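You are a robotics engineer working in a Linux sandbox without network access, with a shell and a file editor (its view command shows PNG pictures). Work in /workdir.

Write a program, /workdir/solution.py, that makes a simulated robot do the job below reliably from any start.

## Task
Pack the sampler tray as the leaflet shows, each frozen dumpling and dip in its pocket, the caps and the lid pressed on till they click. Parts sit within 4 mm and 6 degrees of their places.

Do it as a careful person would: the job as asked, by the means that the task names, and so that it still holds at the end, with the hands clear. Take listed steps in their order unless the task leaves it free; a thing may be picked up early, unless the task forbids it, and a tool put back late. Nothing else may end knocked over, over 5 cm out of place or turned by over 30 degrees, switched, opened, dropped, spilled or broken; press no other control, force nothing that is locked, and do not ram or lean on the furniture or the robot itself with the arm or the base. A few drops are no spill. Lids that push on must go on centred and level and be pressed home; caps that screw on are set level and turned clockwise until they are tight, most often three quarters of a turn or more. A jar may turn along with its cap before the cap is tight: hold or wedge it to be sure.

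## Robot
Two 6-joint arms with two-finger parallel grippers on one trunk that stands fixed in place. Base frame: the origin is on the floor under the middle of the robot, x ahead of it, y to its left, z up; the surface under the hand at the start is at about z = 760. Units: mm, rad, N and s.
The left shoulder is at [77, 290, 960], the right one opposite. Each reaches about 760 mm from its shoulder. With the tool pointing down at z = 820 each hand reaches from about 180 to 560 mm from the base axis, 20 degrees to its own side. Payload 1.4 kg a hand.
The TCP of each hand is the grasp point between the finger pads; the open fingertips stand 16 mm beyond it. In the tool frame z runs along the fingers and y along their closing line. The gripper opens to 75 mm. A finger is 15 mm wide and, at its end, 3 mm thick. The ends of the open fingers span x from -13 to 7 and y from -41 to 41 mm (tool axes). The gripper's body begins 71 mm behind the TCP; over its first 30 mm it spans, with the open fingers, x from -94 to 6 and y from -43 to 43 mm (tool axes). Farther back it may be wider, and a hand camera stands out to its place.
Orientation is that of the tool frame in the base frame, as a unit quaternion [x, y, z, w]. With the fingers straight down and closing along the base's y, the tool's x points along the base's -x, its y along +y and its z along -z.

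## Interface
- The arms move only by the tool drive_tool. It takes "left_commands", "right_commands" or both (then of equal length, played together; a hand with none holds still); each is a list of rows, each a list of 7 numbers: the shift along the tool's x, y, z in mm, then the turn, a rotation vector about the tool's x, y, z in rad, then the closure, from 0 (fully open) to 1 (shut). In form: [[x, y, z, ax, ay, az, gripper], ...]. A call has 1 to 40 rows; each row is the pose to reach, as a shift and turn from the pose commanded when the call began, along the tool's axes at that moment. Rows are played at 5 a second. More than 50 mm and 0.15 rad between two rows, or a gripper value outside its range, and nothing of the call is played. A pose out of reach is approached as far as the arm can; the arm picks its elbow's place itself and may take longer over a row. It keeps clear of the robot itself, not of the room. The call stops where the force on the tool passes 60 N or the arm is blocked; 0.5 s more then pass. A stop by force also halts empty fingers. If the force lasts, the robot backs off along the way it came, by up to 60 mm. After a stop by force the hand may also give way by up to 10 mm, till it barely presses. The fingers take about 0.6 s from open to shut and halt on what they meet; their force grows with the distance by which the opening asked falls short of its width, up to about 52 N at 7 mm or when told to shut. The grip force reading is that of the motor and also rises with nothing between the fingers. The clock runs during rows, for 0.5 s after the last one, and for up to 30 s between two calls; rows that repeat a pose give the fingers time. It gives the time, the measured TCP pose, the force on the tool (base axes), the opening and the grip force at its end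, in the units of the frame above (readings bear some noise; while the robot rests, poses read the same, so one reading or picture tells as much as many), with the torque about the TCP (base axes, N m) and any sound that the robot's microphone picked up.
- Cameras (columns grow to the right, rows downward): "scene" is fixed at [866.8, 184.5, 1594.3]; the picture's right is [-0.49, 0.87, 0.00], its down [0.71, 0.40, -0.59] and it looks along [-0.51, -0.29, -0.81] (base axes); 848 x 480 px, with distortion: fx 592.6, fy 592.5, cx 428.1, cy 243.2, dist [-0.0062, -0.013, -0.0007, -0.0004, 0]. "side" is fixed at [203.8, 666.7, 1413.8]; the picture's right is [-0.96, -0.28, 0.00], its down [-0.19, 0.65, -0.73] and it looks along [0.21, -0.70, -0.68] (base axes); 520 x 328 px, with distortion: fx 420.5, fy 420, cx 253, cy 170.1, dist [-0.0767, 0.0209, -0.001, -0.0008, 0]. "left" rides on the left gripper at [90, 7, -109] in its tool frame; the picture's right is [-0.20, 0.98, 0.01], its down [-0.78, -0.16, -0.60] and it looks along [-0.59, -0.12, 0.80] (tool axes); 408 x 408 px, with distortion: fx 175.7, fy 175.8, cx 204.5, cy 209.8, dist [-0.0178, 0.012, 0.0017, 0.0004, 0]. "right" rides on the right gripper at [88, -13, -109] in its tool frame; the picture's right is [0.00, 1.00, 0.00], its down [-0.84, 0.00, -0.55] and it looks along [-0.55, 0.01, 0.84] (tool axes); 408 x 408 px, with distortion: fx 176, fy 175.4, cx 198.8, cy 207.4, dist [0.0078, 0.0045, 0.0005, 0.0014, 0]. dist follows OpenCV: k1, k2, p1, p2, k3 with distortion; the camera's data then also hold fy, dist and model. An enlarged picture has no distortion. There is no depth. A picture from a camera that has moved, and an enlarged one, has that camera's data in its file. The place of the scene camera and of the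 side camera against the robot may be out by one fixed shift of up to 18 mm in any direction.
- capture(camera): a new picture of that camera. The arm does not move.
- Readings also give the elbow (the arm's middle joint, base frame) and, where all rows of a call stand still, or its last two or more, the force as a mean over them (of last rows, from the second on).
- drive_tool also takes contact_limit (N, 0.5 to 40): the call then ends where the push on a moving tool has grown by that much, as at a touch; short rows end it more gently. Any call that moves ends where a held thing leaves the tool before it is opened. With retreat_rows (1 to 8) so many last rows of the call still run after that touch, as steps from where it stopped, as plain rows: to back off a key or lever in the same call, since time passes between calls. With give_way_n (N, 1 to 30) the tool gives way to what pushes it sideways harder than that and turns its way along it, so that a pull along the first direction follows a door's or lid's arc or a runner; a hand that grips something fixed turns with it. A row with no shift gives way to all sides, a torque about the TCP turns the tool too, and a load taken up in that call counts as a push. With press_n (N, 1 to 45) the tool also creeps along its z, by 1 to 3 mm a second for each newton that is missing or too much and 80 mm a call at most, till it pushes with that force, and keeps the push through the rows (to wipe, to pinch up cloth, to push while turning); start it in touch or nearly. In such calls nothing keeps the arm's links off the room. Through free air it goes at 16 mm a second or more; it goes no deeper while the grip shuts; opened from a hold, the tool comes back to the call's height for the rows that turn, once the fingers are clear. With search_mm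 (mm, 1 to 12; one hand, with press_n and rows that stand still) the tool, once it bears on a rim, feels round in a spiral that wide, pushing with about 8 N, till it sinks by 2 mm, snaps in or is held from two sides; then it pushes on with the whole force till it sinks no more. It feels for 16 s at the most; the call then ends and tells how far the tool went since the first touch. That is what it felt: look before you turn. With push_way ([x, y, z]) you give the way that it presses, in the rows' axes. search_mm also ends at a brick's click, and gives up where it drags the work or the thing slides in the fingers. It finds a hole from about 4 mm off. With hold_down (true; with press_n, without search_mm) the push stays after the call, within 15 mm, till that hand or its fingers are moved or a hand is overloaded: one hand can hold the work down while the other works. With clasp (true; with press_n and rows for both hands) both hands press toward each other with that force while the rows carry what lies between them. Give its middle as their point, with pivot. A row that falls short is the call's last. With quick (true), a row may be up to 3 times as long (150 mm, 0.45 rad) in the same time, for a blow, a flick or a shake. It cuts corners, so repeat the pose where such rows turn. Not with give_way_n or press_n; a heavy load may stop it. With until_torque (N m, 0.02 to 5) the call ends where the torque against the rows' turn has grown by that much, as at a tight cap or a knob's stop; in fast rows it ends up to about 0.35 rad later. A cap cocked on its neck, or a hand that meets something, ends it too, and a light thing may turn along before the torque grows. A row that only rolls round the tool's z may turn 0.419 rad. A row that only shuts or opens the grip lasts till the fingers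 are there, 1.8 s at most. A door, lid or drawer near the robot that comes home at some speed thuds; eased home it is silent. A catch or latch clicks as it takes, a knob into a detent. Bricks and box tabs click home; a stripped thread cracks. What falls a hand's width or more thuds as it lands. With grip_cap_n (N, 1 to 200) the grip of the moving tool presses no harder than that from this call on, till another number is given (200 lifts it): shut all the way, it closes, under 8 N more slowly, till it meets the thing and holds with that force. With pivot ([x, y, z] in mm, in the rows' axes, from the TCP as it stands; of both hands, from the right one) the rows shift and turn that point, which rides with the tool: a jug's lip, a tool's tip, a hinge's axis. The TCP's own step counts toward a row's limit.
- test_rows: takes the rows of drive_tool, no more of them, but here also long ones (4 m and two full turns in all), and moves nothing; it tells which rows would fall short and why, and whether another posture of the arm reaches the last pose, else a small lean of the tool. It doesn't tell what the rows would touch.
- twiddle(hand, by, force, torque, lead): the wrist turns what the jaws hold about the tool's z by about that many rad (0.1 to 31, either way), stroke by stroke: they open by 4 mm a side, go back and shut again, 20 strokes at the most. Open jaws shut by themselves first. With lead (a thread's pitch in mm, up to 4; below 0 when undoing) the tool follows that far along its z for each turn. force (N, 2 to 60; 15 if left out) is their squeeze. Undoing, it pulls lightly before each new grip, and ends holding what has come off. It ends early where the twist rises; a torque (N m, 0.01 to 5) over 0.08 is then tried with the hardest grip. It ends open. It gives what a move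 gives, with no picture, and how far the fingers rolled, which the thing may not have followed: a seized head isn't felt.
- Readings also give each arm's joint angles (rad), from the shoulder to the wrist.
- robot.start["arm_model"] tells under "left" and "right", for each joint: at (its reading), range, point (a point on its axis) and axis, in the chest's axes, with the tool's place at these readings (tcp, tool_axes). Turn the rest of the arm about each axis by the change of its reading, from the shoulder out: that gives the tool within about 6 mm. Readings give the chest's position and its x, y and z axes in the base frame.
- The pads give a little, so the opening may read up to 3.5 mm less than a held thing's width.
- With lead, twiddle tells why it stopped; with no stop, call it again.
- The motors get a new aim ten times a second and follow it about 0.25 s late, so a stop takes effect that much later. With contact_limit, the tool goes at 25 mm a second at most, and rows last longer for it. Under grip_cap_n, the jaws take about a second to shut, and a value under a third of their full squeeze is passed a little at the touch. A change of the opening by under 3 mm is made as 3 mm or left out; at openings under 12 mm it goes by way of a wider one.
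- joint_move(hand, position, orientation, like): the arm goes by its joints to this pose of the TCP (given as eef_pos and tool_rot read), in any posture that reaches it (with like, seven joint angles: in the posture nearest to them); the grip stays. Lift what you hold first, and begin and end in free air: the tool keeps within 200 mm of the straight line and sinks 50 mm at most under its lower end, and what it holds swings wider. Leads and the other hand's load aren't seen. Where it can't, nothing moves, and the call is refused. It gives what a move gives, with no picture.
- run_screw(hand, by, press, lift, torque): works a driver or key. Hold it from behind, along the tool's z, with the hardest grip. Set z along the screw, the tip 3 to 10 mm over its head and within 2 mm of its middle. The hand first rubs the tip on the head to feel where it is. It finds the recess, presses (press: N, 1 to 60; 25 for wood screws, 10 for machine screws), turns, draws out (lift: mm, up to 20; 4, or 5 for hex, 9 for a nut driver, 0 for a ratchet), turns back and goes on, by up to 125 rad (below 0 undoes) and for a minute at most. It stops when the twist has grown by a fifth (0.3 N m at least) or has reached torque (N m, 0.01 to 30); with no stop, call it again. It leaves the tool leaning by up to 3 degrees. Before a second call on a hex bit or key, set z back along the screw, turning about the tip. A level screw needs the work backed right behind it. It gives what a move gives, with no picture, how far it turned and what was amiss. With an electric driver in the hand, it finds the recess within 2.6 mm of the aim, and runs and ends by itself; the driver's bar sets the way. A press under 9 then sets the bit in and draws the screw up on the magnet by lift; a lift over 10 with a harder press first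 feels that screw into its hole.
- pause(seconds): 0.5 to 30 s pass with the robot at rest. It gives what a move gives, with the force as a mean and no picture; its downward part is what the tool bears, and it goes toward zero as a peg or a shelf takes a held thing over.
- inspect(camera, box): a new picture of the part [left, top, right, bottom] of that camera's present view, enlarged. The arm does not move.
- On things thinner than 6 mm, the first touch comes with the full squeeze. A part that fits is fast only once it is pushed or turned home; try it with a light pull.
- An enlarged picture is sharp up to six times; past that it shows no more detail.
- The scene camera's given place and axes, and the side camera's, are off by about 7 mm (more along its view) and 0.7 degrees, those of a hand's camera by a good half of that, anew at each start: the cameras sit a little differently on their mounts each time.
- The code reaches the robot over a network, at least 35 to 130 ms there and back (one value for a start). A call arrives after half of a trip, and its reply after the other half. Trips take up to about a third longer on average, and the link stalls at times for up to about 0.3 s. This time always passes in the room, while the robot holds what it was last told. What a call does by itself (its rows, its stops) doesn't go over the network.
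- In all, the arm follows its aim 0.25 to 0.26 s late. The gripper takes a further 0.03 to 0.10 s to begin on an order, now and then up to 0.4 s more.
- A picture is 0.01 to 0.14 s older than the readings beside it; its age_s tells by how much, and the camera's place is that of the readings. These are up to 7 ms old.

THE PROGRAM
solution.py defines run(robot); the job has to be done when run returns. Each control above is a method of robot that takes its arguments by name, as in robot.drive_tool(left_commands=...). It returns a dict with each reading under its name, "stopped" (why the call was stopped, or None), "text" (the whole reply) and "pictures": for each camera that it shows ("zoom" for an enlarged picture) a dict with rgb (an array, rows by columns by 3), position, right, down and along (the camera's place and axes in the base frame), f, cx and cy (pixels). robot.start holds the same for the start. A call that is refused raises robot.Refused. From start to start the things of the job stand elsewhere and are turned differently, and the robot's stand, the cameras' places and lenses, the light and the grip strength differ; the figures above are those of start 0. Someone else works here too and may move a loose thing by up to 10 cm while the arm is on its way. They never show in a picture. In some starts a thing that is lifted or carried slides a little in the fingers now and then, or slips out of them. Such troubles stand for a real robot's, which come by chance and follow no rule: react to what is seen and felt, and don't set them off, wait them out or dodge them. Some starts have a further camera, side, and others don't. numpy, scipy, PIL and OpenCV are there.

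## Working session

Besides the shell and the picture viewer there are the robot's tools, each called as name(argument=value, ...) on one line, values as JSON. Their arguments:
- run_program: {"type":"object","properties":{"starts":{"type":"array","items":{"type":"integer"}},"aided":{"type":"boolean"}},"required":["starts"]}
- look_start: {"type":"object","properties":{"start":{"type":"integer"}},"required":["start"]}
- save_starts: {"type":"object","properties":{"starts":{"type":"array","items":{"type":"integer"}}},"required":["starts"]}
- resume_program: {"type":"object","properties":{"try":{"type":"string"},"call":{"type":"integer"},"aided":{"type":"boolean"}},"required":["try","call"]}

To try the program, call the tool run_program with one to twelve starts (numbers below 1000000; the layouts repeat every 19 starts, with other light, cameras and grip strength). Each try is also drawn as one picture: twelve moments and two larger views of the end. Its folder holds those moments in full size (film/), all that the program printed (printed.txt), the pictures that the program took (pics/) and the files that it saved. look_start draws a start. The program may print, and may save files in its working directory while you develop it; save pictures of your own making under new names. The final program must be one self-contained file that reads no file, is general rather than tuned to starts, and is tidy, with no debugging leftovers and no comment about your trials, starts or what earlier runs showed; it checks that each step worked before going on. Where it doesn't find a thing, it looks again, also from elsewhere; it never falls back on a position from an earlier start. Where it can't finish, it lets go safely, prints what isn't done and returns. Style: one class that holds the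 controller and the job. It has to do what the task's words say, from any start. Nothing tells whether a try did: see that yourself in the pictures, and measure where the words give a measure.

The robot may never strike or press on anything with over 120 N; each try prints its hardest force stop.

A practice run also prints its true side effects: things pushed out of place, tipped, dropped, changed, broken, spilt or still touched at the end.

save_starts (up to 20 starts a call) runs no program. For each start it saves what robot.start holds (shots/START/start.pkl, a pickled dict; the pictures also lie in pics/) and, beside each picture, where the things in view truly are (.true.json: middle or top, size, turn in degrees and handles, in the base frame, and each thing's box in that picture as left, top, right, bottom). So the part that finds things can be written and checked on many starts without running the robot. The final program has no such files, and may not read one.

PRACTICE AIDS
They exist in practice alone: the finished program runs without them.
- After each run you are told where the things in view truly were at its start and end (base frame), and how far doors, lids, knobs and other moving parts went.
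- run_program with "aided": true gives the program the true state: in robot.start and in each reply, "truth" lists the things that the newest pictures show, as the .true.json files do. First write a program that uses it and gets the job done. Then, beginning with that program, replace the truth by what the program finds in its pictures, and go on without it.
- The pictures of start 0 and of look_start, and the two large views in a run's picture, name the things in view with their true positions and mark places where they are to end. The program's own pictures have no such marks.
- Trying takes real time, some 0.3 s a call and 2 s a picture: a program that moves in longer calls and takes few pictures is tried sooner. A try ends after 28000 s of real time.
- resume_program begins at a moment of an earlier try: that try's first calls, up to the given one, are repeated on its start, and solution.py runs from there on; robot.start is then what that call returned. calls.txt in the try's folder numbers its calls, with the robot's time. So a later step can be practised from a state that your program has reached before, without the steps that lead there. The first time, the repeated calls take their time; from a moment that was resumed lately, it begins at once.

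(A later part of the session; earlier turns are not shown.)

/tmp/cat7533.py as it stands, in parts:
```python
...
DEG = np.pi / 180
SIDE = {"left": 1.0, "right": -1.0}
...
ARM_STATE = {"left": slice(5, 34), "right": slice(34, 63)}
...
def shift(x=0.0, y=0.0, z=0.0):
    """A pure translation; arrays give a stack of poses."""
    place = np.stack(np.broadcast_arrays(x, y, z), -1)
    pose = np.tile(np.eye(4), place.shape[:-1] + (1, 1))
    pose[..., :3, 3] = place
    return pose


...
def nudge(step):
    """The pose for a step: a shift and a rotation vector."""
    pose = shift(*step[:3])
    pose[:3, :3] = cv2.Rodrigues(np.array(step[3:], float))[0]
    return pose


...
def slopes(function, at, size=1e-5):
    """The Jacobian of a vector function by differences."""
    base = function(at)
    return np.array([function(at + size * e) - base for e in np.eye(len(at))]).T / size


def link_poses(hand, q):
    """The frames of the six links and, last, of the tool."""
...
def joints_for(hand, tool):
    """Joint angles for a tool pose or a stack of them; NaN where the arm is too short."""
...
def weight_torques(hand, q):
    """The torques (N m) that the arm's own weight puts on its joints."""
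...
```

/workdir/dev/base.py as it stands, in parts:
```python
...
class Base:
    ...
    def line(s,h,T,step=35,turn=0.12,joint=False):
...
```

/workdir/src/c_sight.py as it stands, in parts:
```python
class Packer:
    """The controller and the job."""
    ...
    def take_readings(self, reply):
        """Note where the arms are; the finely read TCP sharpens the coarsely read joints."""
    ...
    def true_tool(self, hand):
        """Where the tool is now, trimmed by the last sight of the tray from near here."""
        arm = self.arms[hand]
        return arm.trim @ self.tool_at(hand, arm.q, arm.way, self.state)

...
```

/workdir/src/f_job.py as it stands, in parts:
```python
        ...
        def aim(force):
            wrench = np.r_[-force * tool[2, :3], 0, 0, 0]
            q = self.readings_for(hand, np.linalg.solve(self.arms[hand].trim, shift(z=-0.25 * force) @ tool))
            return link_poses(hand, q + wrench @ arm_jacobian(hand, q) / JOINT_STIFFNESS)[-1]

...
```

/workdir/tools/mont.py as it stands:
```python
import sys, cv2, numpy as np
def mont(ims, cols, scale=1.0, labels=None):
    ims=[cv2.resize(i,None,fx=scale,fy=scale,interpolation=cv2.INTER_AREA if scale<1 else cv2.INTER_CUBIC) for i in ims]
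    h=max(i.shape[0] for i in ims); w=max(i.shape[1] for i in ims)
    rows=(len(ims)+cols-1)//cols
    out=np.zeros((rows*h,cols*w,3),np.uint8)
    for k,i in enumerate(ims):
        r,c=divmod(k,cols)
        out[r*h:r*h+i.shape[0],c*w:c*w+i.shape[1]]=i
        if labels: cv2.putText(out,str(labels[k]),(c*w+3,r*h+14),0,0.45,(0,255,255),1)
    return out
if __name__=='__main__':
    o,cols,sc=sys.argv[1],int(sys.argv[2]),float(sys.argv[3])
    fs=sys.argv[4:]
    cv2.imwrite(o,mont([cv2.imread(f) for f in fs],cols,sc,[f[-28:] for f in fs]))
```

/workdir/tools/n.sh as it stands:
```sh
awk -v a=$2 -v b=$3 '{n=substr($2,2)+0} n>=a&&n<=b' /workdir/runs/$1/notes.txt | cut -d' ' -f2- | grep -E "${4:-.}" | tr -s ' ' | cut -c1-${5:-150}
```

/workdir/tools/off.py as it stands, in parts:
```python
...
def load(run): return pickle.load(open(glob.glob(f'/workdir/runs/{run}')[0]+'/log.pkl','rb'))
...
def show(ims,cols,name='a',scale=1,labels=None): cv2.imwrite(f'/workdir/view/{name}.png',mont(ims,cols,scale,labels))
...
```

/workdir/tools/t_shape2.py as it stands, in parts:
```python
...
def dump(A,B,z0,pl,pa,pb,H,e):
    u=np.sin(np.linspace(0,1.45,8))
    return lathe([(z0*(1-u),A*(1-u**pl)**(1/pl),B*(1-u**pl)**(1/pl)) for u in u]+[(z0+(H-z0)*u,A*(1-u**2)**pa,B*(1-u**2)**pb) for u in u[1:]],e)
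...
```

```bash
cd /workdir && F="MOVE|gripped|held|lost|lower|check |SETBACK|locate|STEP|left the"; sh tools/n.sh 019_start48 365 394 "$F" 135; echo; sh tools/n.sh 019_start26 145 263 "$F" 135; echo; sh tools/n.sh 019_start40 275 350 "$F" 135; echo;  sh tools/n.sh 019_start11 325 341 "$F" 135
```

```text
#365 held_purpledumpling sup 0.79 shown 0.57 sur 0.2 [ 0. 0. 0. -0. -0.2 0. ] sc 0.00 fit-true [ 0.2 0.1 -1.1] yaw 0 tilt 0
#373 lower 0 [-0.13 -0.19 1.79 -0.19 0.08 0.02] [-1.5, 0.1, 0.2] 25.5
#377 check purple dumpling 0.93 [ 3.34 1.5 -0.17 0.02 -0.02 -2.23]
#380 check purple dumpling 0.69 [ 2.98 1.18 -0.03 0.16 0.01 -2.34]
#383 check purple dumpling 0.79 [ 3.14 1.09 0.03 0.05 0.04 -2.16]
#383 SETBACK
#383 STEP 7 purple dumpling
#383 MOVE left [527. 40. 770.] yaw -0 lean -3 pitch -0 cost 6.5 to slot
#392 gripped 25.5 26.408231763638103 [ 0.95 -0.35 1.23 -0. -0. 0.01]
#393 TEXT stopped in row 6 (left hand): the held thing left the tool; the commanded pose is now the measured one ['stopped in row 6 (le
#393 lost 0.0
#393 SETBACK
#393 STEP 7 purple dumpling

#146 STEP 0 white dumpling
#146 MOVE right [ 415. -119. 764.] yaw -0 lean 9 pitch -0 cost 2.3 to slot
#155 gripped 21.7 25.87642970817278 [ 2.3 -3.31 -3.43 -0.02 -0.01 -0.01]
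#156 TEXT stopped in row 3 (right hand): the held thing left the tool; the commanded pose is now the measured one ['stopped in row 3 (r
#156 lost 0.0
#156 SETBACK
#157 STEP 0 white dumpling
#163 locate_whitedumpling sup 0.99 shown 1.00 sur 2.9 [-3.7 -2.1 -8.4 -0. 0.1 2.7] sc 0.89 fit-true [ 1.6 -1. -4.4] yaw -0 tilt 0
#165 locate_whitedumpling sup 1.06 shown 1.00 sur 1.4 [-2.1 -0.4 -4.1 -0. 0.1 3.3] sc 1.00 fit-true [-0.5 -0. -0.1] yaw 0 tilt 0
#165 MOVE right [ 420. -110. 767.] yaw -0 lean 9 pitch -0 cost 2.4 to slot
#173 gripped 24.8 25.87642970817278 [-0.79 0.23 -0.3 0. 0.01 -0.01]
#175 held_whitedumpling sup 0.84 shown 0.63 sur 2.9 [ 1.2 0.4 -0.7 0.2 2.3 0.6] sc 0.00 fit-true [-0. 2.6 0.1] yaw 0 tilt 0
#177 held_whitedumpling sup 0.94 shown 0.63 sur 1.3 [-0.7 -0.6 -0.3 0.2 0.8 0.2] sc 0.00 fit-true [-1.4 0.6 2.2] yaw -0 tilt 2
#179 held_whitedumpling sup 0.96 shown 0.62 sur 0.5 [ 0.2 -0. 0. 0.1 -0.5 -0.1] sc 0.00 fit-true [-0.5 0.5 2.7] yaw 0 tilt 3
#187 lower 0 [ 1.66 3.59 5.73 0.65 0.29 -0.37] [-3.6, -1.0, 0.6] 24.8
#188 lower 2 [ 2.31 1.75 2.34 0.32 0.03 -0.31] [-0.7, -0.9, 1.0] 24.8
#189 lower 5 [2.03 1.46 1.86 0.31 0.05 0.02] [0.3, -1.1, 3.5] 24.8
#191 held_whitedumpling sup 0.96 shown 0.62 sur 1.2 [ 0.1 0.1 -0.3 -0. 0.9 0.4] sc 0.00 fit-true [-0.9 0.5 0.2] yaw 0 tilt 1
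#200 held_whitedumpling sup 0.94 shown 0.63 sur 0.5 [ 0. 0. -0.1 0.1 0.4 -0.1] sc 0.00 fit-true [-0.3 0.5 0.6] yaw -0 tilt 1
#208 lower 0 [-0.03 2.43 2.72 0.03 0.11 -0.03] [1.9, 0.6, 0.7] 24.8
#209 lower 2 [ 0.1 1.08 -0.2 -0.06 0.07 0.09] [3.3, -0.3, 2.8] 24.8
#213 check white dumpling 1.05 [ 1.19 3.95 0.58 -0.07 -0.55 -1.36]
#216 check white dumpling 0.99 [ 0.92 5.48 0.09 0.28 -0.01 -0.11]
#219 check white dumpling 1.07 [-0.15 4.6 0. 0.47 0.23 1.35]
#219 SETBACK
#219 STEP 0 white dumpling
#219 MOVE right [ 588. -152. 770.] yaw -0 lean 9 pitch -0 cost 5.1 to slot
#243 gripped 19.2 25.878914996338406 [ 1.69 -3.3 -7.59 0.01 -0.01 -0. ]
#244 SETBACK
#245 STEP 0 white dumpling
#247 MOVE right [ 586. -151. 773.] yaw -0 lean 9 pitch -0 cost 6.3 to slot
#262 TEXT stopped in row 1 (right hand): the held thing left the tool; the commanded pose is now the measured one ['stopped in row 1 (r
#262 gripped 7.3 25.88233739960533 [ 1.93 0.31 -11.2 0.01 -0.01 -0.01]
#263 SETBACK

#275 check white dumpling 1.05 [ 0.23 -1.35 -0.31 0.17 -0.55 -0.07]
#275 STEP 1 white dumpling
#275 MOVE right [357. 170. 769.] yaw -0 lean 3 pitch 24 cost 1.3 to slot
#284 gripped 26.4 27.06116372444442 [-1.69 -2.19 -0.31 -0.01 0.01 0. ]
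#285 TEXT stopped in row 6 (right hand): the held thing left the tool; the commanded pose is now the measured one ['stopped in row 6 (r
#285 lost 0.0
#285 SETBACK
#285 STEP 1 white dumpling
#292 locate_whitedumpling sup 0.99 shown 0.67 sur 1.9 [-0.2 3.6 5.6 -0. -0. 0. ] sc 0.89 fit-true [-1.9 6.8 17.6] yaw -2 tilt 128
#294 locate_whitedumpling sup 0.55 shown 1.00 sur 1.2 [-1.6 -0.5 3.6 -0. 0. 1.7] sc 0.57 fit-true [-2.6 2.5 15.6] yaw -0 tilt 128
#294 MOVE right [361. 149. 770.] yaw -0 lean 0 pitch 24 cost 0.9 to slot
#309 gripped 26.4 27.06116372444442 [ 1.99 0.82 -0.94 0. -0.01 -0.01]
#311 held_whitedumpling sup 0.51 shown 0.67 sur 2.5 [-0.7 -0.8 -0. -0.4 0.1 4.7] sc 0.00 fit-true [ 1.7 6.7 10.7] yaw 7 tilt 130
#313 held_whitedumpling sup 0.65 shown 0.68 sur 1.1 [-1. -0.2 -0.1 -0.1 0. 1.7] sc 0.00 fit-true [-4.1 1.9 10.3] yaw 8 tilt 131
#315 held_whitedumpling sup 0.67 shown 0.65 sur 0.9 [-0.3 0. -0.1 -0.2 0.3 1.5] sc 0.00 fit-true [-3.8 1.5 10.3] yaw 10 tilt 131
#318 lower 0 [ 0.96 1.7 1.45 0.25 -0.15 0.08] [-0.7, 0.2, -0.1] 26.4
#322 check white dumpling 0.86 [ 1.97 -2.22 0.13 0.05 0.65 -9.8 ]
#325 check white dumpling 1.04 [ 2.9 -1.37 0.05 -0.04 0.04 -13.35]
#328 check white dumpling 1.02 [ 1.72 -1.12 0.03 -0.12 0.05 -9.98]
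#328 SETBACK
#328 STEP 1 white dumpling
#328 MOVE right [ 452. -166. 771.] yaw 0 lean -3 pitch 6 cost 1.4 to slot
#337 gripped 21.1 27.06717333764262 [ 1.65 -0.39 -2.22 -0.01 -0.01 0.01]
#338 SETBACK
#339 STEP 1 white dumpling
#342 check white dumpling 0.94 [-0.06 -1.59 -0.04 0.04 -0.03 -0.24]
#342 MOVE right [ 451. -170. 775.] yaw -0 lean -3 pitch 12 cost 2.6 to slot
#349 gripped 22.4 27.082627712196437 [ 0.78 -0.6 -0.39 0. 0. -0.01]
#350 TEXT stopped in row 5 (right hand): the held thing left the tool; the commanded pose is now the measured one ['stopped in row 5 (r
#350 lost 0.0
#350 SETBACK

#326 STEP 4 green dumpling
#326 MOVE right [ 271. -144. 762.] yaw -0 lean 6 pitch -0 cost 1.1 to slot
#335 gripped 27.0 27.202489426872358 [ 1.83 -0.59 3.85 -0. -0.01 0. ]
#337 held_greendumpling sup 0.92 shown 0.60 sur 0.6 [-0.5 0.4 -0.1 0.2 0.2 -0.3] sc 0.00 fit-true [ 1.2 0.8 -1.4] yaw -1 tilt 0
#338 TEXT stopped in row 5 (right hand): the held thing left the tool; the commanded pose is now the measured one ['stopped in row 5 (r
#340 lost 0.0
#340 SETBACK
#340 STEP 4 green dumpling
```

```bash
cd /workdir/tools && cat > t_slip2.py <<'EOF'
from off import *
import re
N={}
for d in sorted(glob.glob('/workdir/runs/01[6-9]*')):
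    run=os.path.basename(d);prev=None;out=[]
    for l in open(d+'/notes.txt'):
        if ' gripped ' in l: prev=None;g=l.split()[3:5]
        m=re.match(r'\d+ #(\d+) +(held|measure_load)_(\w+) sup ([\d.]+).*? \[(.*?)\].*fit-true \[(.*?)\] yaw \S+ tilt (\d+)',l)
        if m:
            s=np.array(m[5].split(),float);e=np.array(m[6].split(),float);k=m[3][-3:]
            if prev is None: N[k]=N.get(k,0)+1
            if (np.linalg.norm(s[:3])>3.6 or int(m[7])-(prev or 0)>5) and not(k=='cap' and prev is not None): out.append('%s %s sup %s %s tilt %s%s'%(m[1],k,m[4],s[[0,1,2,4]],m[7],'' if prev is not None else ' first'))
            prev=int(m[7])
    if out: print(run[:3],run[9:],' | '.join(out[:4]))
print(N)
EOF
python t_slip2.py | tr -s ' '
```

```text
016 20 153 ing sup 0.75 [-5. -0.4 2.4 0.7] tilt 1
016 24 185 ing sup 0.73 [ 0.3 -3.6 0.4 -0.6] tilt 0 first | 484 ing sup 0.78 [-3.3 0.5 2.7 1.7] tilt 0 | 655 cap sup 1.00 [ 0.5 3.9 -0.2 -0.2] tilt 0 first
016 26 435 ing sup 0.80 [ 0.2 -2.4 -0.3 -0.1] tilt 27 first
016 31 348 ing sup 0.66 [-6. 0. 2.1 5.1] tilt 0 | 379 ing sup 0.90 [ 1.3 -3. 2.8 1.4] tilt 0
016 53 229 ing sup 0.74 [-6.6 2. -0.2 -0.4] tilt 1 first
017 11 196 ing sup 0.64 [-0.9 0.4 0.1 0. ] tilt 91 first | 198 ing sup 0.61 [-2.8 0.4 3.5 2.3] tilt 91
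017 20 625 lid sup 0.88 [ 3.6 -1.5 0.6 -2.1] tilt 3 first
017 24 1073 lid sup 0.83 [ 4.8 4. -0. -2.9] tilt 0
017 3 282 ing sup 0.62 [-7.1 1.7 1.5 8.1] tilt 0
017 8 375 ing sup 0.90 [2.1 2.8 1. 1.6] tilt 1
019 11 180 ing sup 0.69 [-10.2 -0.3 -3.4 23.6] tilt 1
019 4 196 ing sup 0.58 [-8.2 0.4 3.2 3.5] tilt 0
019 40 311 ing sup 0.51 [-0.7 -0.8 -0. 0.1] tilt 130 first
019 43 364 ing sup 0.73 [ 4.5 1.5 -3. 0.7] tilt 0 | 568 cap sup 0.89 [ 2.6 4.1 0.2 -0.3] tilt 1 first | 1126 lid sup 0.70 [-3.6 -2. -3.8 0.3] tilt 1
019 53 199 ing sup 0.65 [-3.7 -0.9 0.4 4.5] tilt 5
{'ing': 403, 'pot': 70, 'cap': 82, 'lid': 36}
```

```bash
cd /workdir && sh tools/n.sh 019_start26 125 156 . 170 | grep -v gather; sh tools/n.sh 019_start26 189 244 . 170
```

```text
#125 locate_whitedumpling sup 0.90 shown 1.00 sur 0.9 [-1.1 0.6 -2.7 -0. 0. 2.1] sc 0.83 fit-true [ 1.3 -0.3 -2.7] yaw -2 tilt 0
#127 locate_whitedumpling sup 0.80 shown 1.00 sur 0.6 [ 0.7 -1.6 -1.3 0. -0. 3.9] sc 0.83 fit-true [ 3.1 1.9 -1.3] yaw -0 tilt 0
#129 locate_purpledumpling sup 0.88 shown 1.00 sur 0.6 [-2.1 -0.1 -1.2 0. 0.1 -1.7] sc 0.83 fit-true [ 2.5 0.1 -1.2] yaw -1 tilt 0
#131 locate_purpledumpling sup 0.94 shown 1.00 sur 0.5 [-2.2 0.7 0.9 -0.1 -0. -1.7] sc 0.86 fit-true [ 2.1 -0.5 0.9] yaw -1 tilt 0
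#131 STEP 0 white dumpling
#131 MOVE left [443. 155. 767.] yaw -0 lean 6 pitch 24 cost 5.9 RELAY [ 415. -119. 765.]
#133 confirm_whitedumpling sup 0.85 shown 1.00 sur 0.6 [ 3.5 -0.2 -1.4 -0. -0. 1.3] sc 0.90 fit-true [ 3.8 -0.7 -3.4] yaw 1 tilt 0
#134 settle 0 [ 0.3 0.6 -0.6 0.1 0.1 0.3] 
#135 confirm_whitedumpling sup 0.68 shown 1.00 sur 0.3 [ 1. -0.1 -0.8 0. -0. 0.2] sc 0.72 fit-true [ 3.6 -0.7 -2.9] yaw 1 tilt 0
#136 settle 0 [ 0.2 0.5 0.2 -0.2 0.1 -0.1] 
#137 confirm_whitedumpling sup 0.67 shown 1.00 sur 1.0 [ 1.2 -0. -1.1 -0. -0. -0.8] sc 0.60 fit-true [ 3.8 -0.8 -3.2] yaw 0 tilt 0
#138 gripped 25.5 25.87642970817278 [ 0.04 -0.47 1.09 0. -0. -0.02]
#140 held_whitedumpling sup 0.73 shown 0.65 sur 0.9 [ 0.3 0.3 -0.2 0.2 0.6 0.5] sc 0.00 fit-true [ 3.7 -1.8 -2.1] yaw 1 tilt 0
#142 settle 0 [ 1.5 -0.9 -1.1 -0. 0.4 0. ] 
#143 lower 0 [ 0.08 -0.89 0.62 -0.04 0.09 -0.07] [0.2, 0.0, 0.5] 25.5
#144 eased [-0.28 0.03 1.34 -0.04 0.22 0.01]
#146 STEP 0 white dumpling
#146 MOVE right [ 415. -119. 764.] yaw -0 lean 9 pitch -0 cost 2.3 to slot
#149 confirm_whitedumpling sup 0.95 shown 1.00 sur 1.3 [-2.6 1.3 -3.6 0. -0. -2.2] sc 0.86 fit-true [ 0.4 0.3 -4.5] yaw -1 tilt 0
#150 settle 0 [ 0.5 -0.4 -0.6 0.2 -0. -0. ] 
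#151 confirm_whitedumpling sup 0.99 shown 1.00 sur 1.1 [ 1.8 1.2 -3. 0. -0. 0.8] sc 0.89 fit-true [-0.1 1.1 -1.2] yaw -0 tilt 0
#153 settle 1 [ 0.8 0.8 0.3 -0.2 0.1 -0. ] 
#154 confirm_whitedumpling sup 0.82 shown 1.00 sur 2.1 [ 1.8 0.6 -2.8 -0. 0. -0.4] sc 0.74 fit-true [-0.1 1.1 -1. ] yaw -1 tilt 0
#155 gripped 21.7 25.87642970817278 [ 2.3 -3.31 -3.43 -0.02 -0.01 -0.01]
#156 TEXT stopped in row 3 (right hand): the held thing left the tool; the commanded pose is now the measured one ['stopped in row 3 (right hand): the held thing left the
#156 lost 0.0
#156 SETBACK
#189 lower 5 [2.03 1.46 1.86 0.31 0.05 0.02] [0.3, -1.1, 3.5] 24.8
#191 tray sup 0.98 shown 0.39 sur 1.6 [ 0.1 0.6 0.9 0.2 -0. -0.1] 
#191 held_whitedumpling sup 0.96 shown 0.62 sur 1.2 [ 0.1 0.1 -0.3 -0. 0.9 0.4] sc 0.00 fit-true [-0.9 0.5 0.2] yaw 0 tilt 1
#198 settle 7 [-0.2 5.6 -4.2 0. 0.1 -0.6] FAR
#200 tray sup 0.98 shown 0.39 sur 1.1 [ 0.4 0.3 0.5 0.1 -0.1 -0.1] 
#200 held_whitedumpling sup 0.94 shown 0.63 sur 0.5 [ 0. 0. -0.1 0.1 0.4 -0.1] sc 0.00 fit-true [-0.3 0.5 0.6] yaw -0 tilt 1
#207 settle 7 [ 0.3 2.7 -3.2 0.5 0.6 -0.2] 
#208 lower 0 [-0.03 2.43 2.72 0.03 0.11 -0.03] [1.9, 0.6, 0.7] 24.8
#209 lower 2 [ 0.1 1.08 -0.2 -0.06 0.07 0.09] [3.3, -0.3, 2.8] 24.8
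#210 eased [-0.51 4.46 6.41 0.68 0.29 -0. ]
#213 tray sup 0.83 shown 0.51 sur 1.2 [-0.4 0.1 -0.1 0. 0.1 0. ] 
#213 check_slot_whitedumpling sup 1.05 shown 0.93 sur 1.3 [ 1.2 4. 0.6 -0.1 -0.5 -1.4] sc 1.07 fit-true [ 1.1 -0.9 1.6] yaw -2 tilt 22
#213 check white dumpling 1.05 [ 1.19 3.95 0.58 -0.07 -0.55 -1.36]
#216 tray sup 0.84 shown 0.40 sur 2.3 [ 2. 1.2 -0.4 -0. 0. -0.2] 
#216 check_slot_whitedumpling sup 0.99 shown 1.00 sur 0.4 [ 0.9 5.5 0.1 0.3 -0. -0.1] sc 1.05 fit-true [ 2.4 -0.7 1.1] yaw -1 tilt 22
#216 check white dumpling 0.99 [ 0.92 5.48 0.09 0.28 -0.01 -0.11]
#219 tray sup 0.77 shown 0.42 sur 0.6 [-0.3 -0.4 0.1 -0. -0. -0. ] 
#219 check_slot_whitedumpling sup 1.07 shown 1.00 sur 0.6 [-0.2 4.6 0. 0.5 0.2 1.3] sc 1.08 fit-true [1.4 0.3 1. ] yaw 1 tilt 22
#219 check white dumpling 1.07 [-0.15 4.6 0. 0.47 0.23 1.35]
#219 SETBACK
#219 STEP 0 white dumpling
#219 MOVE right [ 588. -152. 770.] yaw -0 lean 9 pitch -0 cost 5.1 to slot
#221 confirm_whitedumpling sup 1.07 shown 1.00 sur 1.1 [-1.8 -0.8 3.3 0. -0. -0.8] sc 1.11 fit-true [0.5 0.8 4.3] yaw -1 tilt 22
#223 settle 1 [-0.5 -0.4 -1.9 0.7 0.1 -0.2] 
#224 confirm_whitedumpling sup 1.07 shown 1.00 sur 0.2 [-0.4 -0.3 -0.4 0. -0. -0.1] sc 1.10 fit-true [0.2 1.2 4. ] yaw -2 tilt 22
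#232 settle 7 [ 0.2 2.3 -2. 1.1 0.4 -0.1] 
#233 confirm_whitedumpling sup 1.02 shown 0.97 sur 0.7 [ 1.1 -0. -0.5 0. -0. -0.3] sc 1.02 fit-true [0.2 0.1 3.5] yaw -2 tilt 22
#241 settle 7 [-0. 2. -1.3 0.8 -0.1 -0.2] 
#242 confirm_whitedumpling sup 1.02 shown 1.00 sur 0.3 [-0.5 -0.2 0.1 0. -0. 0.1] sc 1.03 fit-true [0. 0.6 3.5] yaw -2 tilt 22
#243 gripped 19.2 25.878914996338406 [ 1.69 -3.3 -7.59 0.01 -0.01 -0. ]
#244 SETBACK
```

```bash
cd /workdir/tools && cat > jq.py <<'EOF'
from off import *
L=load(sys.argv[1]);P=Packer(SimpleNamespace(start=L['start']));lo,hi=map(int,sys.argv[2:4])
for n,e in enumerate(L['log'][:hi]):
    if e['kind']!='move': P.state=e['state'];continue
    h='left' if 'left_commands' in e['kw'] else 'right';a=P.arms[h];q0=a.q;a.aim=a.aim@nudge(e['kw'][h+'_commands'][-1][:6]);P.take_readings(e['r'])
    if e['r']['stopped'] or 'out of reach' in e['r']['text']: a.aim=link_poses(h,a.q)[-1]
    if n+1>=lo: print(n+1,h[0],len(e['kw'][h+'_commands']),'q',(a.q/DEG).round(1),'dq',((a.q-q0)/DEG).round(1),'lag',((joints_for(h,a.aim)-a.q)/DEG).round(1),P.true_tool(h)[:3,3].round(1))
print('foot',P.state[ARM_STATE[h]][24:]*(1,1,1,57,57))
EOF
python jq.py 019_start26 199 210 | tr -s ' '; python jq.py 019_start26 225 231 | tr -s ' '
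```

```text
199 r 2 q [12.9 66.6 41.6 68. 94. 96.6] dq [-0.1 -1.6 4.7 -2.8 0.2 0.7] lag [ 0. -0.8 -0.7 -0. 0.4 0.3] [ 580.2 -149.6 806.3]
201 r 2 q [12.8 66.6 40.4 68.2 93.9 96.3] dq [-0.1 -0. -1.2 0.1 -0.1 -0.3] lag [ 0. -0.9 0.2 -0.5 0.1 -0.3] [ 584.8 -148.6 811.6]
202 r 2 q [12.9 66.8 40. 69.2 93.7 96.3] dq [ 0. 0.2 -0.4 1. -0.2 -0. ] lag [-0.1 0.9 -0.7 0.6 -0.4 0. ] [ 582.1 -148.7 811.4]
203 r 2 q [12.9 66.8 40. 69.2 93.9 95.9] dq [ 0. 0. -0. -0. 0.2 -0.4] lag [-0. 1.2 -1.1 0.2 0.4 -0.4] [ 582. -149.2 811.3]
204 r 2 q [12.8 67.2 39.5 69.7 93.7 96.4] dq [-0. 0.4 -0.5 0.5 -0.2 0.5] lag [ 0. 1. -0.6 0.4 -0.3 0.3] [ 581.3 -149. 809.4]
205 r 2 q [12.9 68. 38.4 69.9 94. 96.4] dq [ 0.1 0.8 -1.1 0.2 0.3 0. ] lag [-0.1 0.5 0. -0.1 0.2 -0. ] [ 583.7 -149.3 807.5]
206 r 2 q [12.9 67.9 37.5 70.9 93.8 96.4] dq [ 0. -0.1 -0.9 1. -0.2 -0. ] lag [-0.1 0.1 -0.3 0.2 -0.4 -0. ] [ 583.7 -148.9 811.5]
207 r 2 q [13. 68. 37.5 71. 93.7 96.4] dq [ 0. 0.1 -0. 0.1 -0.1 0. ] lag [-0.1 1.1 -1.2 0.7 -0.4 -0. ] [ 583.1 -148.5 811.2]
208 r 5 q [13. 67.7 40.5 67.7 94.3 96.6] dq [ 0.1 -0.3 3. -3.3 0.6 0.2] lag [ 0.2 -1.2 1.3 -1.2 0.5 0.3] [ 583.5 -149. 801.1]
209 r 3 q [12.9 67.6 41.4 67. 94.3 96.4] dq [-0.1 -0.1 0.9 -0.7 0. -0.2] lag [ 0.1 -1.1 0.7 -1. 0.6 -0.2] [ 582.2 -149.3 798.2]
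210 r 1 q [12.8 67.5 40. 67.7 94.1 96.4] dq [-0.1 -0. -1.4 0.7 -0.2 0. ] lag [ 0.1 -0. 0.2 -0.1 0.2 -0. ] [ 586.1 -148.4 804.5]
foot [-18.59 4.59 4.27 0.06 -0.77]
225 r 4 q [11.3 67.1 42.6 65.4 89.9 96.1] dq [ 0.1 0.6 5.2 -6.4 0.4 0.4] lag [ 0.2 0.7 0.1 -0.6 0.3 0.3] [ 584.9 -151. 801. ]
226 r 2 q [11.3 67.1 42.6 65.4 89.5 96.4] dq [-0.1 0. -0.1 0. -0.4 0.3] lag [ 0. 0.9 -0.7 0.2 -0.5 0.2] [ 585.1 -150.3 801.4]
227 r 2 q [11.3 67.6 41.5 66. 89.6 96.2] dq [ 0. 0.5 -1.1 0.6 0.1 -0.2] lag [-0. 0.5 0.4 -0.4 -0.1 -0.4] [ 586.8 -150.3 801.1]
228 r 2 q [11.3 68. 40.5 67.3 89.4 96.1] dq [-0. 0.4 -1. 1.3 -0.2 -0.1] lag [ 0. 0.4 0.2 -0.2 -0.4 -0.6] [ 585. -150.3 801.6]
229 r 2 q [11.2 68.1 39.8 67.4 89.5 96.1] dq [-0.1 0.1 -0.7 0.1 0.1 0. ] lag [ 0.1 0.7 -0.2 -0.1 -0.1 -0.1] [ 587.8 -150.1 803.7]
230 r 2 q [11.2 68.2 39.8 67.4 89.1 95.7] dq [-0. 0.1 0. 0. -0.4 -0.4] lag [-0. 1. -0.9 0.7 -0.3 -0.3] [ 586.9 -149.2 803.2]
231 r 2 q [11.2 68.6 39.3 67.9 89.3 95.9] dq [ 0. 0.4 -0.5 0.5 0.2 0.2] lag [-0. 0.8 -0.4 0.4 0.4 0.2] [ 586.3 -149.8 801.2]
foot [-18.92 5.8 4.1 0.07 -0.91]
```

```bash
cd /workdir/tools && cat > t_fric.py <<'EOF'
from off import *
import re
D={}
for d in sorted(glob.glob('/workdir/runs/019*')):
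    run=os.path.basename(d);L=load(run);P=Packer(SimpleNamespace(start=L['start']));free=set();S=[]
    for l in open(d+'/notes.txt'):
        m=re.match(r'\d+ #(\d+) +settle (\d+)',l)
        if m: free|=set(range(int(m[1])-int(m[2])+1,int(m[1])+1));S.append(int(m[2]))
    print(run[9:],'settle calls',np.bincount(S,minlength=8))
    for n,e in enumerate(L['log']):
        if e['kind']!='move': continue
        h='left' if 'left_commands' in e['kw'] else 'right';a=P.arms[h];q0=a.q;c0=joints_for(h,a.aim);C=np.array([joints_for(h,a.aim@nudge(r[:6])) for r in e['kw'][h+'_commands']]);a.aim=a.aim@nudge(e['kw'][h+'_commands'][-1][:6]);P.take_readings(e['r'])
        if e['r']['stopped'] or 'out of reach' in e['r']['text']: break
        D.setdefault((run,h),[]).append(dict(q0=q0,c0=c0,C=C,q=a.q,settle=n+1 in free,n=n+1))
pickle.dump(D,open('/tmp/fric.pkl','wb'))
EOF
python t_fric.py; cat > t_fric2.py <<'EOF'
from off import *
D=pickle.load(open('/tmp/fric.pkl','rb'));ims=[];lab=[]
for key in [('019_start26','right'),('019_start43','left'),('019_start53','right'),('019_start16','right')]:
    for j in range(4):
        im=np.full((300,300,3),255,np.uint8);f=lambda x,y:(int(150+x*50),int(150-y*50))
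        for k in range(-3,4): cv2.line(im,f(k,-3),f(k,3),(220,)*3);cv2.line(im,f(-3,k),f(3,k),(220,)*3)
        cv2.line(im,f(-3,-3),f(3,3),(200,)*3)
        for m in D[key]:
            if m['settle']: cv2.circle(im,f((m['C'][-1]-m['q0'])[j]/DEG,(m['q']-m['q0'])[j]/DEG),2,(0,0,255) if m['q'][2]<1 else (255,0,0),-1)
        ims.append(im);lab.append('%s %s j%d'%(key[0][9:],key[1],j+1))
show(ims,4,'a',1,lab)
EOF
python t_fric2.py
```

```text
11 settle calls [9 4 2 2 1 0 0 3]
16 settle calls [16 16  7  4  1  2  1  1]
24 settle calls [21  9  8  4  3  2  4  8]
26 settle calls [5 4 0 0 0 0 0 6]
37 settle calls [19 14  5  6  3  1  1  0]
4 settle calls [16 12  9  5  0  3  1  1]
40 settle calls [4 4 2 1 0 0 0 1]
43 settle calls [14 15 10  8  4  2  2 39]
46 settle calls [16 20  4  6  2  1  0  2]
48 settle calls [16  2  7  1  0  1  1  1]
53 settle calls [27 17 12 11  4  3  1 18]
9 settle calls [16 19 11  4  2  0  1  3]
```

View /workdir/view/a.png

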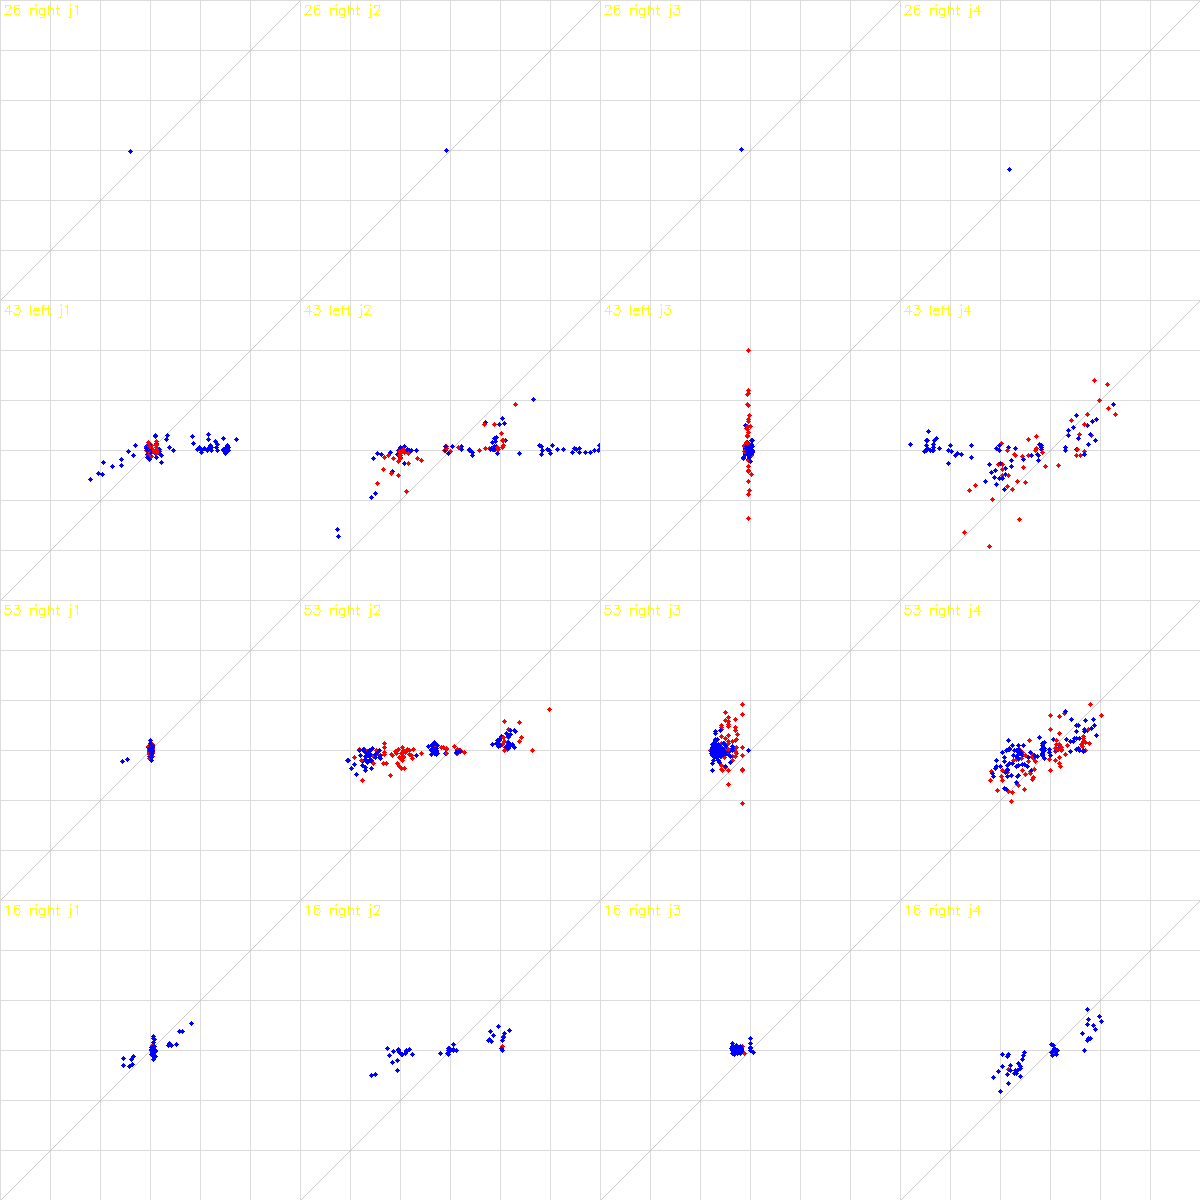

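```bash
cd /workdir/tools && cat > t_fric3.py <<'EOF'
from off import *
D=pickle.load(open('/tmp/fric.pkl','rb'))
M=[m for v in D.values() for m in v if m['settle'] and np.isfinite(m['C']).all()]
for lo,hi in((.4,.7),(.7,.85),(.85,1.05),(1.05,1.4),(1.4,3)):
    A=[m for m in M if lo<m['q'][2]<hi and abs(m['C'][-1]-m['q0'])[2]<.6*DEG];y=np.array([(m['q']-m['q0'])[2] for m in A])/DEG
    X=np.array([np.r_[(m['C'][-1]-m['q0'])[1:4],(m['c0']-m['q0'])[1:4],(m['q']-m['q0'])[[1,3]]] for m in A])/DEG
    for cols in(slice(0,6),slice(6,8)):
        b=np.linalg.lstsq(X[:,cols],y,rcond=None)[0];print(lo,len(A),'sd %.2f -> %.2f'%(y.std(),(y-X[:,cols]@b).std()),b)
EOF
python t_fric3.py; sh n.sh 019_start43 300 400 "settle 7" | head -3
```

```text
0.4 42 sd 0.75 -> 0.66 [ 0.09  1.16  0.08 -0.17 -0.74 -0.47]
0.4 42 sd 0.75 -> 0.54 [-0.57 -0.6 ]
0.7 124 sd 0.50 -> 0.47 [ 0.03  0.06 -0.    0.01 -0.18  0.14]
0.7 124 sd 0.50 -> 0.35 [-0.64 -0.52]
0.85 208 sd 0.29 -> 0.29 [-0.01 -0.03  0.03 -0.03 -0.15 -0.11]
0.85 208 sd 0.29 -> 0.24 [-0.5  -0.29]
1.05 199 sd 0.12 -> 0.11 [ 0.03  0.08 -0.02 -0.03 -0.08 -0.02]
1.05 199 sd 0.12 -> 0.11 [-0.11 -0.11]
1.4 327 sd 0.07 -> 0.06 [-0.01  0.02  0.   -0.   -0.01 -0.01]
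1.4 327 sd 0.07 -> 0.06 [-0.07 -0.04]
```

```bash
cd /workdir/tools && cat > t_fric4.py <<'EOF'
from off import *
D=pickle.load(open('/tmp/fric.pkl','rb'));ims=[];lab=[]
for key in sorted(D,key=lambda k:-len(D[k]))[:6]:
    for j in (0,1,2,3,4):
        im=np.full((180,260,3),255,np.uint8);f=lambda x,y:(int(x*260/len(D[key])),int(90-y*40))
        for k in range(-2,3): cv2.line(im,f(0,k),f(999,k),(220,)*3 if k else (120,)*3)
        for i,m in enumerate(D[key]):
            C=np.r_[[m['q0']],m['C'][:-1]];d=(m['q']-m['q0'])[j]
            if len(C)<2 or abs(d)<.3*DEG or np.sign(C[-1,j]-C[-2,j])!=np.sign(d) or not np.isfinite(m['C']).all(): continue
            cv2.circle(im,f(i,(m['C'][-1]-m['q'])[j]/DEG),2 if m['q'][2]<1 else 1,(0,0,255) if d>0 else (255,0,0),-1)
        ims.append(im);lab.append('%s %s j%d n%d'%(key[0][9:],key[1],j+1,len(D[key])))
show(ims,5,'a',1,lab)
EOF
python t_fric4.py
```

```text
(no output)
```

View /workdir/view/a.png

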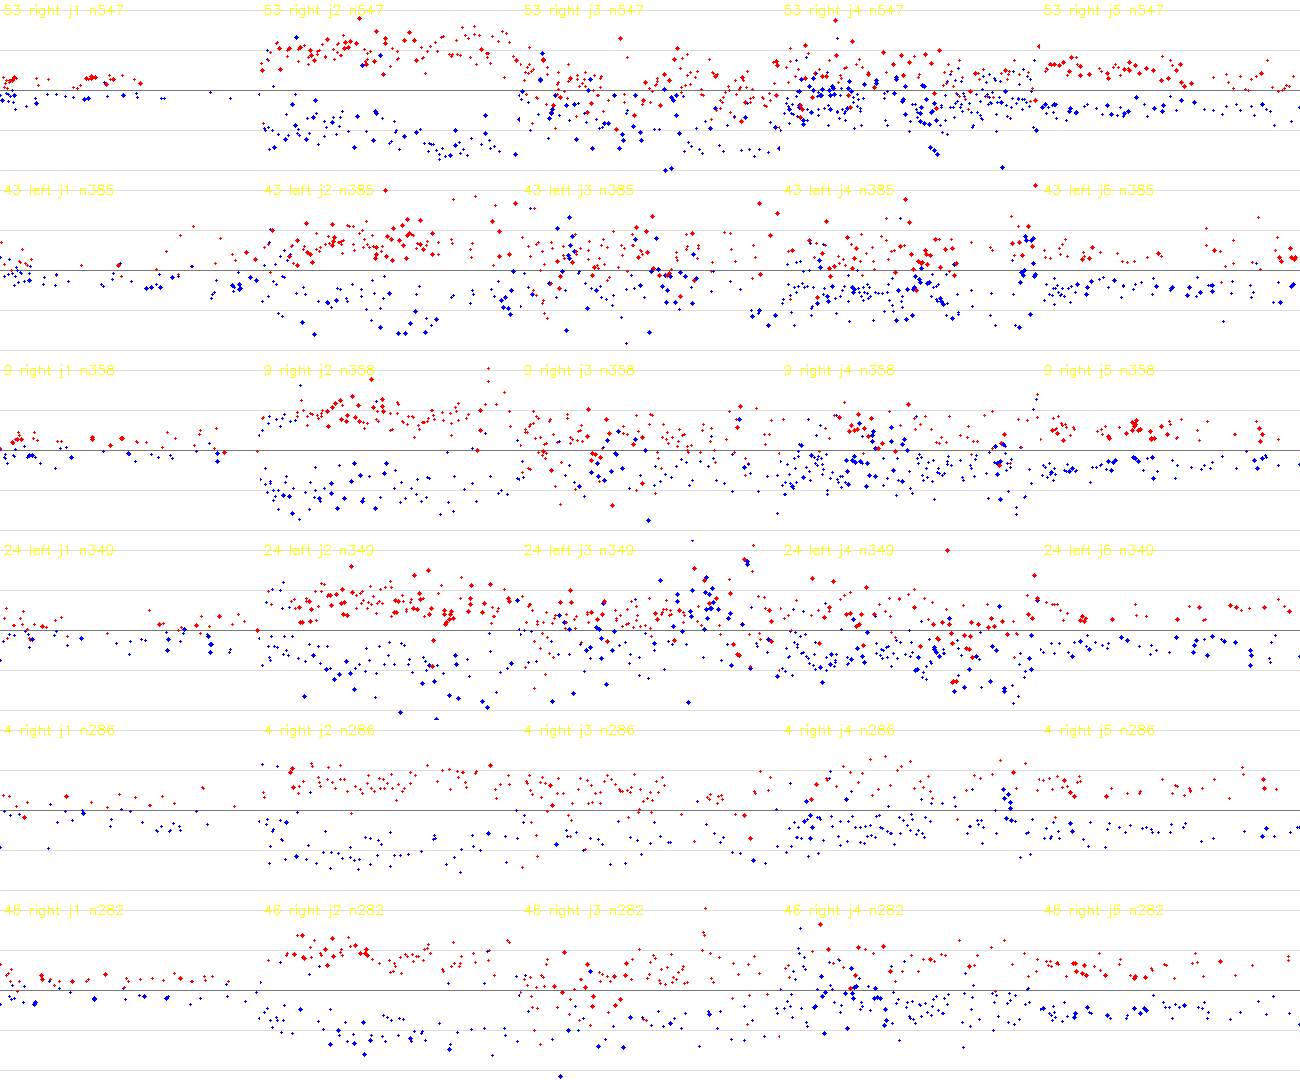

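```bash
cd /workdir/tools && cat > t_fric5.py <<'EOF'
from off import *
from scipy.optimize import least_squares
D=pickle.load(open('/tmp/fric.pkl','rb'));ALL=[]
for key in sorted(D,key=lambda k:-len(D[k]))[:8]:
    h=key[1];X=[];y=[];info=[]
    for i,m in enumerate(D[key]):
        C=np.r_[[m['q0']],m['C'][:-1]]
        if len(C)<2 or not np.isfinite(m['C']).all() or np.abs(m['C'][-1]-m['q']).max()>3*DEG: continue
        aim=link_poses(h,m['C'][-1])[-1];O=shift(300,100*SIDE[h],975);J=slopes(lambda e:joints_for(h,O@nudge(e)@np.linalg.inv(O)@aim),np.zeros(6))*[1,1,1,DEG,DEG,DEG]/DEG
        T=weight_torques(h,m['q'])
        for j in range(6):
            d=(m['q']-m['q0'])[j];s=np.sign(d)
            if abs(d)<.3*DEG or (len(C)>2 and np.sign(C[-1,j]-C[-2,j])!=s): continue
            e=np.eye(6)[j];X.append(np.r_[e*s,J[j],e*T[j]/4,e*s*min(abs(C[-1,j]-C[-2,j])/DEG,3)/3]);y.append((m['C'][-1]-m['q'])[j]/DEG);info.append((j,m['q'][2],len(C)))
    X=np.array(X);y=np.array(y);info=np.array(info);print(key)
    for n in(6,12,24):
        r=least_squares(lambda b:np.r_[X[:,:n]@b-y,.05*b],np.zeros(n),loss='soft_l1',f_scale=.3);e=X[:,:n]@r.x-y
        print('  ',n,np.array([e[info[:,0]==j].std() for j in range(6)]),'j3 straight %.2f'%e[(info[:,0]==2)&(info[:,1]<1)].std(),r.x[6:12] if n==12 else r.x[12:] if n==24 else r.x)
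EOF
python t_fric5.py | tr -s ' '
```

```text
('019_start53', 'right')
 6 [0.11 0.5 0.59 0.5 0.2 0.16] j3 straight 0.69 [0.2 1.02 0.21 0.34 0.46 0.36]
 12 [0.11 0.49 0.56 0.5 0.21 0.17] j3 straight 0.70 [ 0.55 0.03 0.84 0.08 -0.29 0.1 ]
 24 [0.11 0.49 0.51 0.46 0.18 0.17] j3 straight 0.62 [-0. -0.07 -0.02 -1.4 -2.97 0. 0.1 0.18 0.79 0.61 0.09 -0.15]
('019_start43', 'left')
 6 [0.26 0.45 0.69 0.63 0.23 0.26] j3 straight 0.85 [0.24 0.67 0.29 0.49 0.44 0.28]
 12 [0.26 0.45 0.69 0.62 0.23 0.26] j3 straight 0.85 [ 0.17 -0.04 0.19 -0.07 -0.09 -0.03]
 24 [0.22 0.45 0.65 0.59 0.23 0.26] j3 straight 0.78 [ 0. -0.04 -0.09 0.7 -0.96 0. 1.01 -0.12 0.91 0.54 0.02 0.28]
('019_start9', 'right')
 6 [0.15 0.56 0.57 0.45 0.17 0.18] j3 straight 0.76 [0.19 0.87 0.29 0.45 0.45 0.3 ]
 12 [0.15 0.56 0.56 0.44 0.17 0.18] j3 straight 0.75 [ 0.08 0.44 0.47 0. -0.04 0.02]
 24 [0.15 0.55 0.54 0.43 0.16 0.18] j3 straight 0.69 [-0. -0.02 0.08 -1.78 -0.64 -0. 0.08 0.11 0.7 0.46 -0.2 -0.12]
('019_start24', 'left')
 6 [0.2 0.51 0.74 0.52 0.18 0.23] j3 straight 0.92 [0.2 0.71 0.22 0.51 0.44 0.25]
 12 [0.2 0.47 0.69 0.49 0.18 0.23] j3 straight 0.87 [-0.31 0.68 -0.14 -0.01 -0.01 -0.1 ]
 24 [0.19 0.47 0.65 0.44 0.17 0.23] j3 straight 0.81 [-0. 0.05 -0.12 -1.19 1.02 -0. 0.73 0.27 0.9 0.47 -0.07 -0.11]
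('019_start4', 'right')
 6 [0.24 0.42 0.53 0.4 0.19 0.25] j3 straight 0.69 [0.27 0.78 0.45 0.48 0.55 0.36]
 12 [0.24 0.4 0.5 0.39 0.2 0.24] j3 straight 0.57 [ 0.29 -0.25 1.31 0.01 -0.11 0.05]
 24 [0.23 0.39 0.49 0.38 0.19 0.24] j3 straight 0.59 [ 0. -0.05 0.01 0.37 -1.74 0. 0.39 0.48 0.47 0.34 0.11 0.32]
('019_start46', 'right')
 6 [0.16 0.44 0.55 0.48 0.17 0.21] j3 straight 0.58 [0.23 0.88 0.4 0.4 0.55 0.47]
 12 [0.16 0.43 0.52 0.47 0.17 0.21] j3 straight 0.56 [ 0.03 0.15 1.2 -0. 0.01 0.07]
 24 [0.16 0.43 0.5 0.43 0.16 0.2 ] j3 straight 0.60 [-0. -0.02 -0.08 -0.1 -0.85 0. 0.06 -0.13 0.67 0.61 -0.02 0.15]
('019_start16', 'right')
 6 [0.19 0.5 0.57 0.42 0.18 0.22] j3 straight 0.73 [0.27 0.75 0.29 0.43 0.49 0.37]
 12 [0.2 0.49 0.57 0.41 0.17 0.22] j3 straight 0.76 [ 0.22 0.25 0.95 0.09 -0.08 0.05]
 24 [0.2 0.48 0.55 0.4 0.17 0.22] j3 straight 0.85 [ 0. 0. -0.14 -1.43 -1.21 -0. 0.07 0.46 0.67 0.31 0.08 -0.02]
('019_start37', 'right')
 6 [0.15 0.39 0.45 0.4 0.19 0.2 ] j3 straight 0.66 [0.12 0.71 0.24 0.4 0.45 0.29]
 12 [0.15 0.38 0.45 0.4 0.18 0.19] j3 straight 0.78 [ 0.43 0.58 0.61 0.04 -0.05 0.14]
 24 [0.14 0.38 0.44 0.37 0.18 0.19] j3 straight 0.80 [ 0. -0. -0.1 -1.54 -2.36 -0. 0.25 -0.02 0.21 0.37 0.04 0.17]
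```

```bash
cd /workdir/tools && cat > t_fric6.py <<'EOF'
from off import *
D=pickle.load(open('/tmp/fric.pkl','rb'));k=0
for key,v in D.items():
    seq=[]
    for m in v:
        if m['settle']: seq.append(m);continue
        if len(seq)>=6 and seq[0]['q'][2]<.8 and k<14:
            k+=1;print(key[0][9:],seq[0]['n'],'q3 %.0f'%(seq[0]['q'][2]/DEG),'dq3',np.round([(s['q']-s['q0'])[2]/DEG for s in seq],1),'cmd3 %.1f'%((seq[0]['C'][-1]-seq[0]['q0'])[2]/DEG))
        seq=[]
EOF
python t_fric6.py | tr -s ' '
```

```text
24 568 q3 44 dq3 [-0.8 -2.5 3.9 -1.2 -0.3 0.9] cmd3 0.2
24 408 q3 28 dq3 [ 0.4 0.1 -0.8 -0.6 -1.3 -2.6 -0.2] cmd3 -0.3
24 437 q3 44 dq3 [-1.1 -0.6 -1.4 -0.4 0.4 -1. 8.1] cmd3 -0.1
24 446 q3 44 dq3 [-0.6 -1.1 -0.2 -0.7 -0.3 0.5 1. ] cmd3 -0.0
43 172 q3 41 dq3 [ 1.2 -0.4 -0.3 -1.4 -0.6 -0. -0.9] cmd3 -0.0
43 591 q3 32 dq3 [ 0.6 1.1 0.9 2. 0.6 0.3 -3.3] cmd3 -0.0
53 172 q3 40 dq3 [-0.1 -0.4 -0.4 0.7 0.1 -1.1 0.9] cmd3 -0.1
53 579 q3 44 dq3 [ 0.4 0.5 0.1 0.5 0. -0.1 0.3] cmd3 -0.6
53 202 q3 39 dq3 [-0.3 0.4 -0.2 0.5 -0. 0.1 0.4] cmd3 -0.4
53 214 q3 35 dq3 [-0.8 -0.1 -0.3 -0.3 -0. 0.3 0.1] cmd3 -0.5
9 333 q3 44 dq3 [-0.3 -0.1 -0.9 -0.2 -0.3 0.4 0.1] cmd3 -0.4
```

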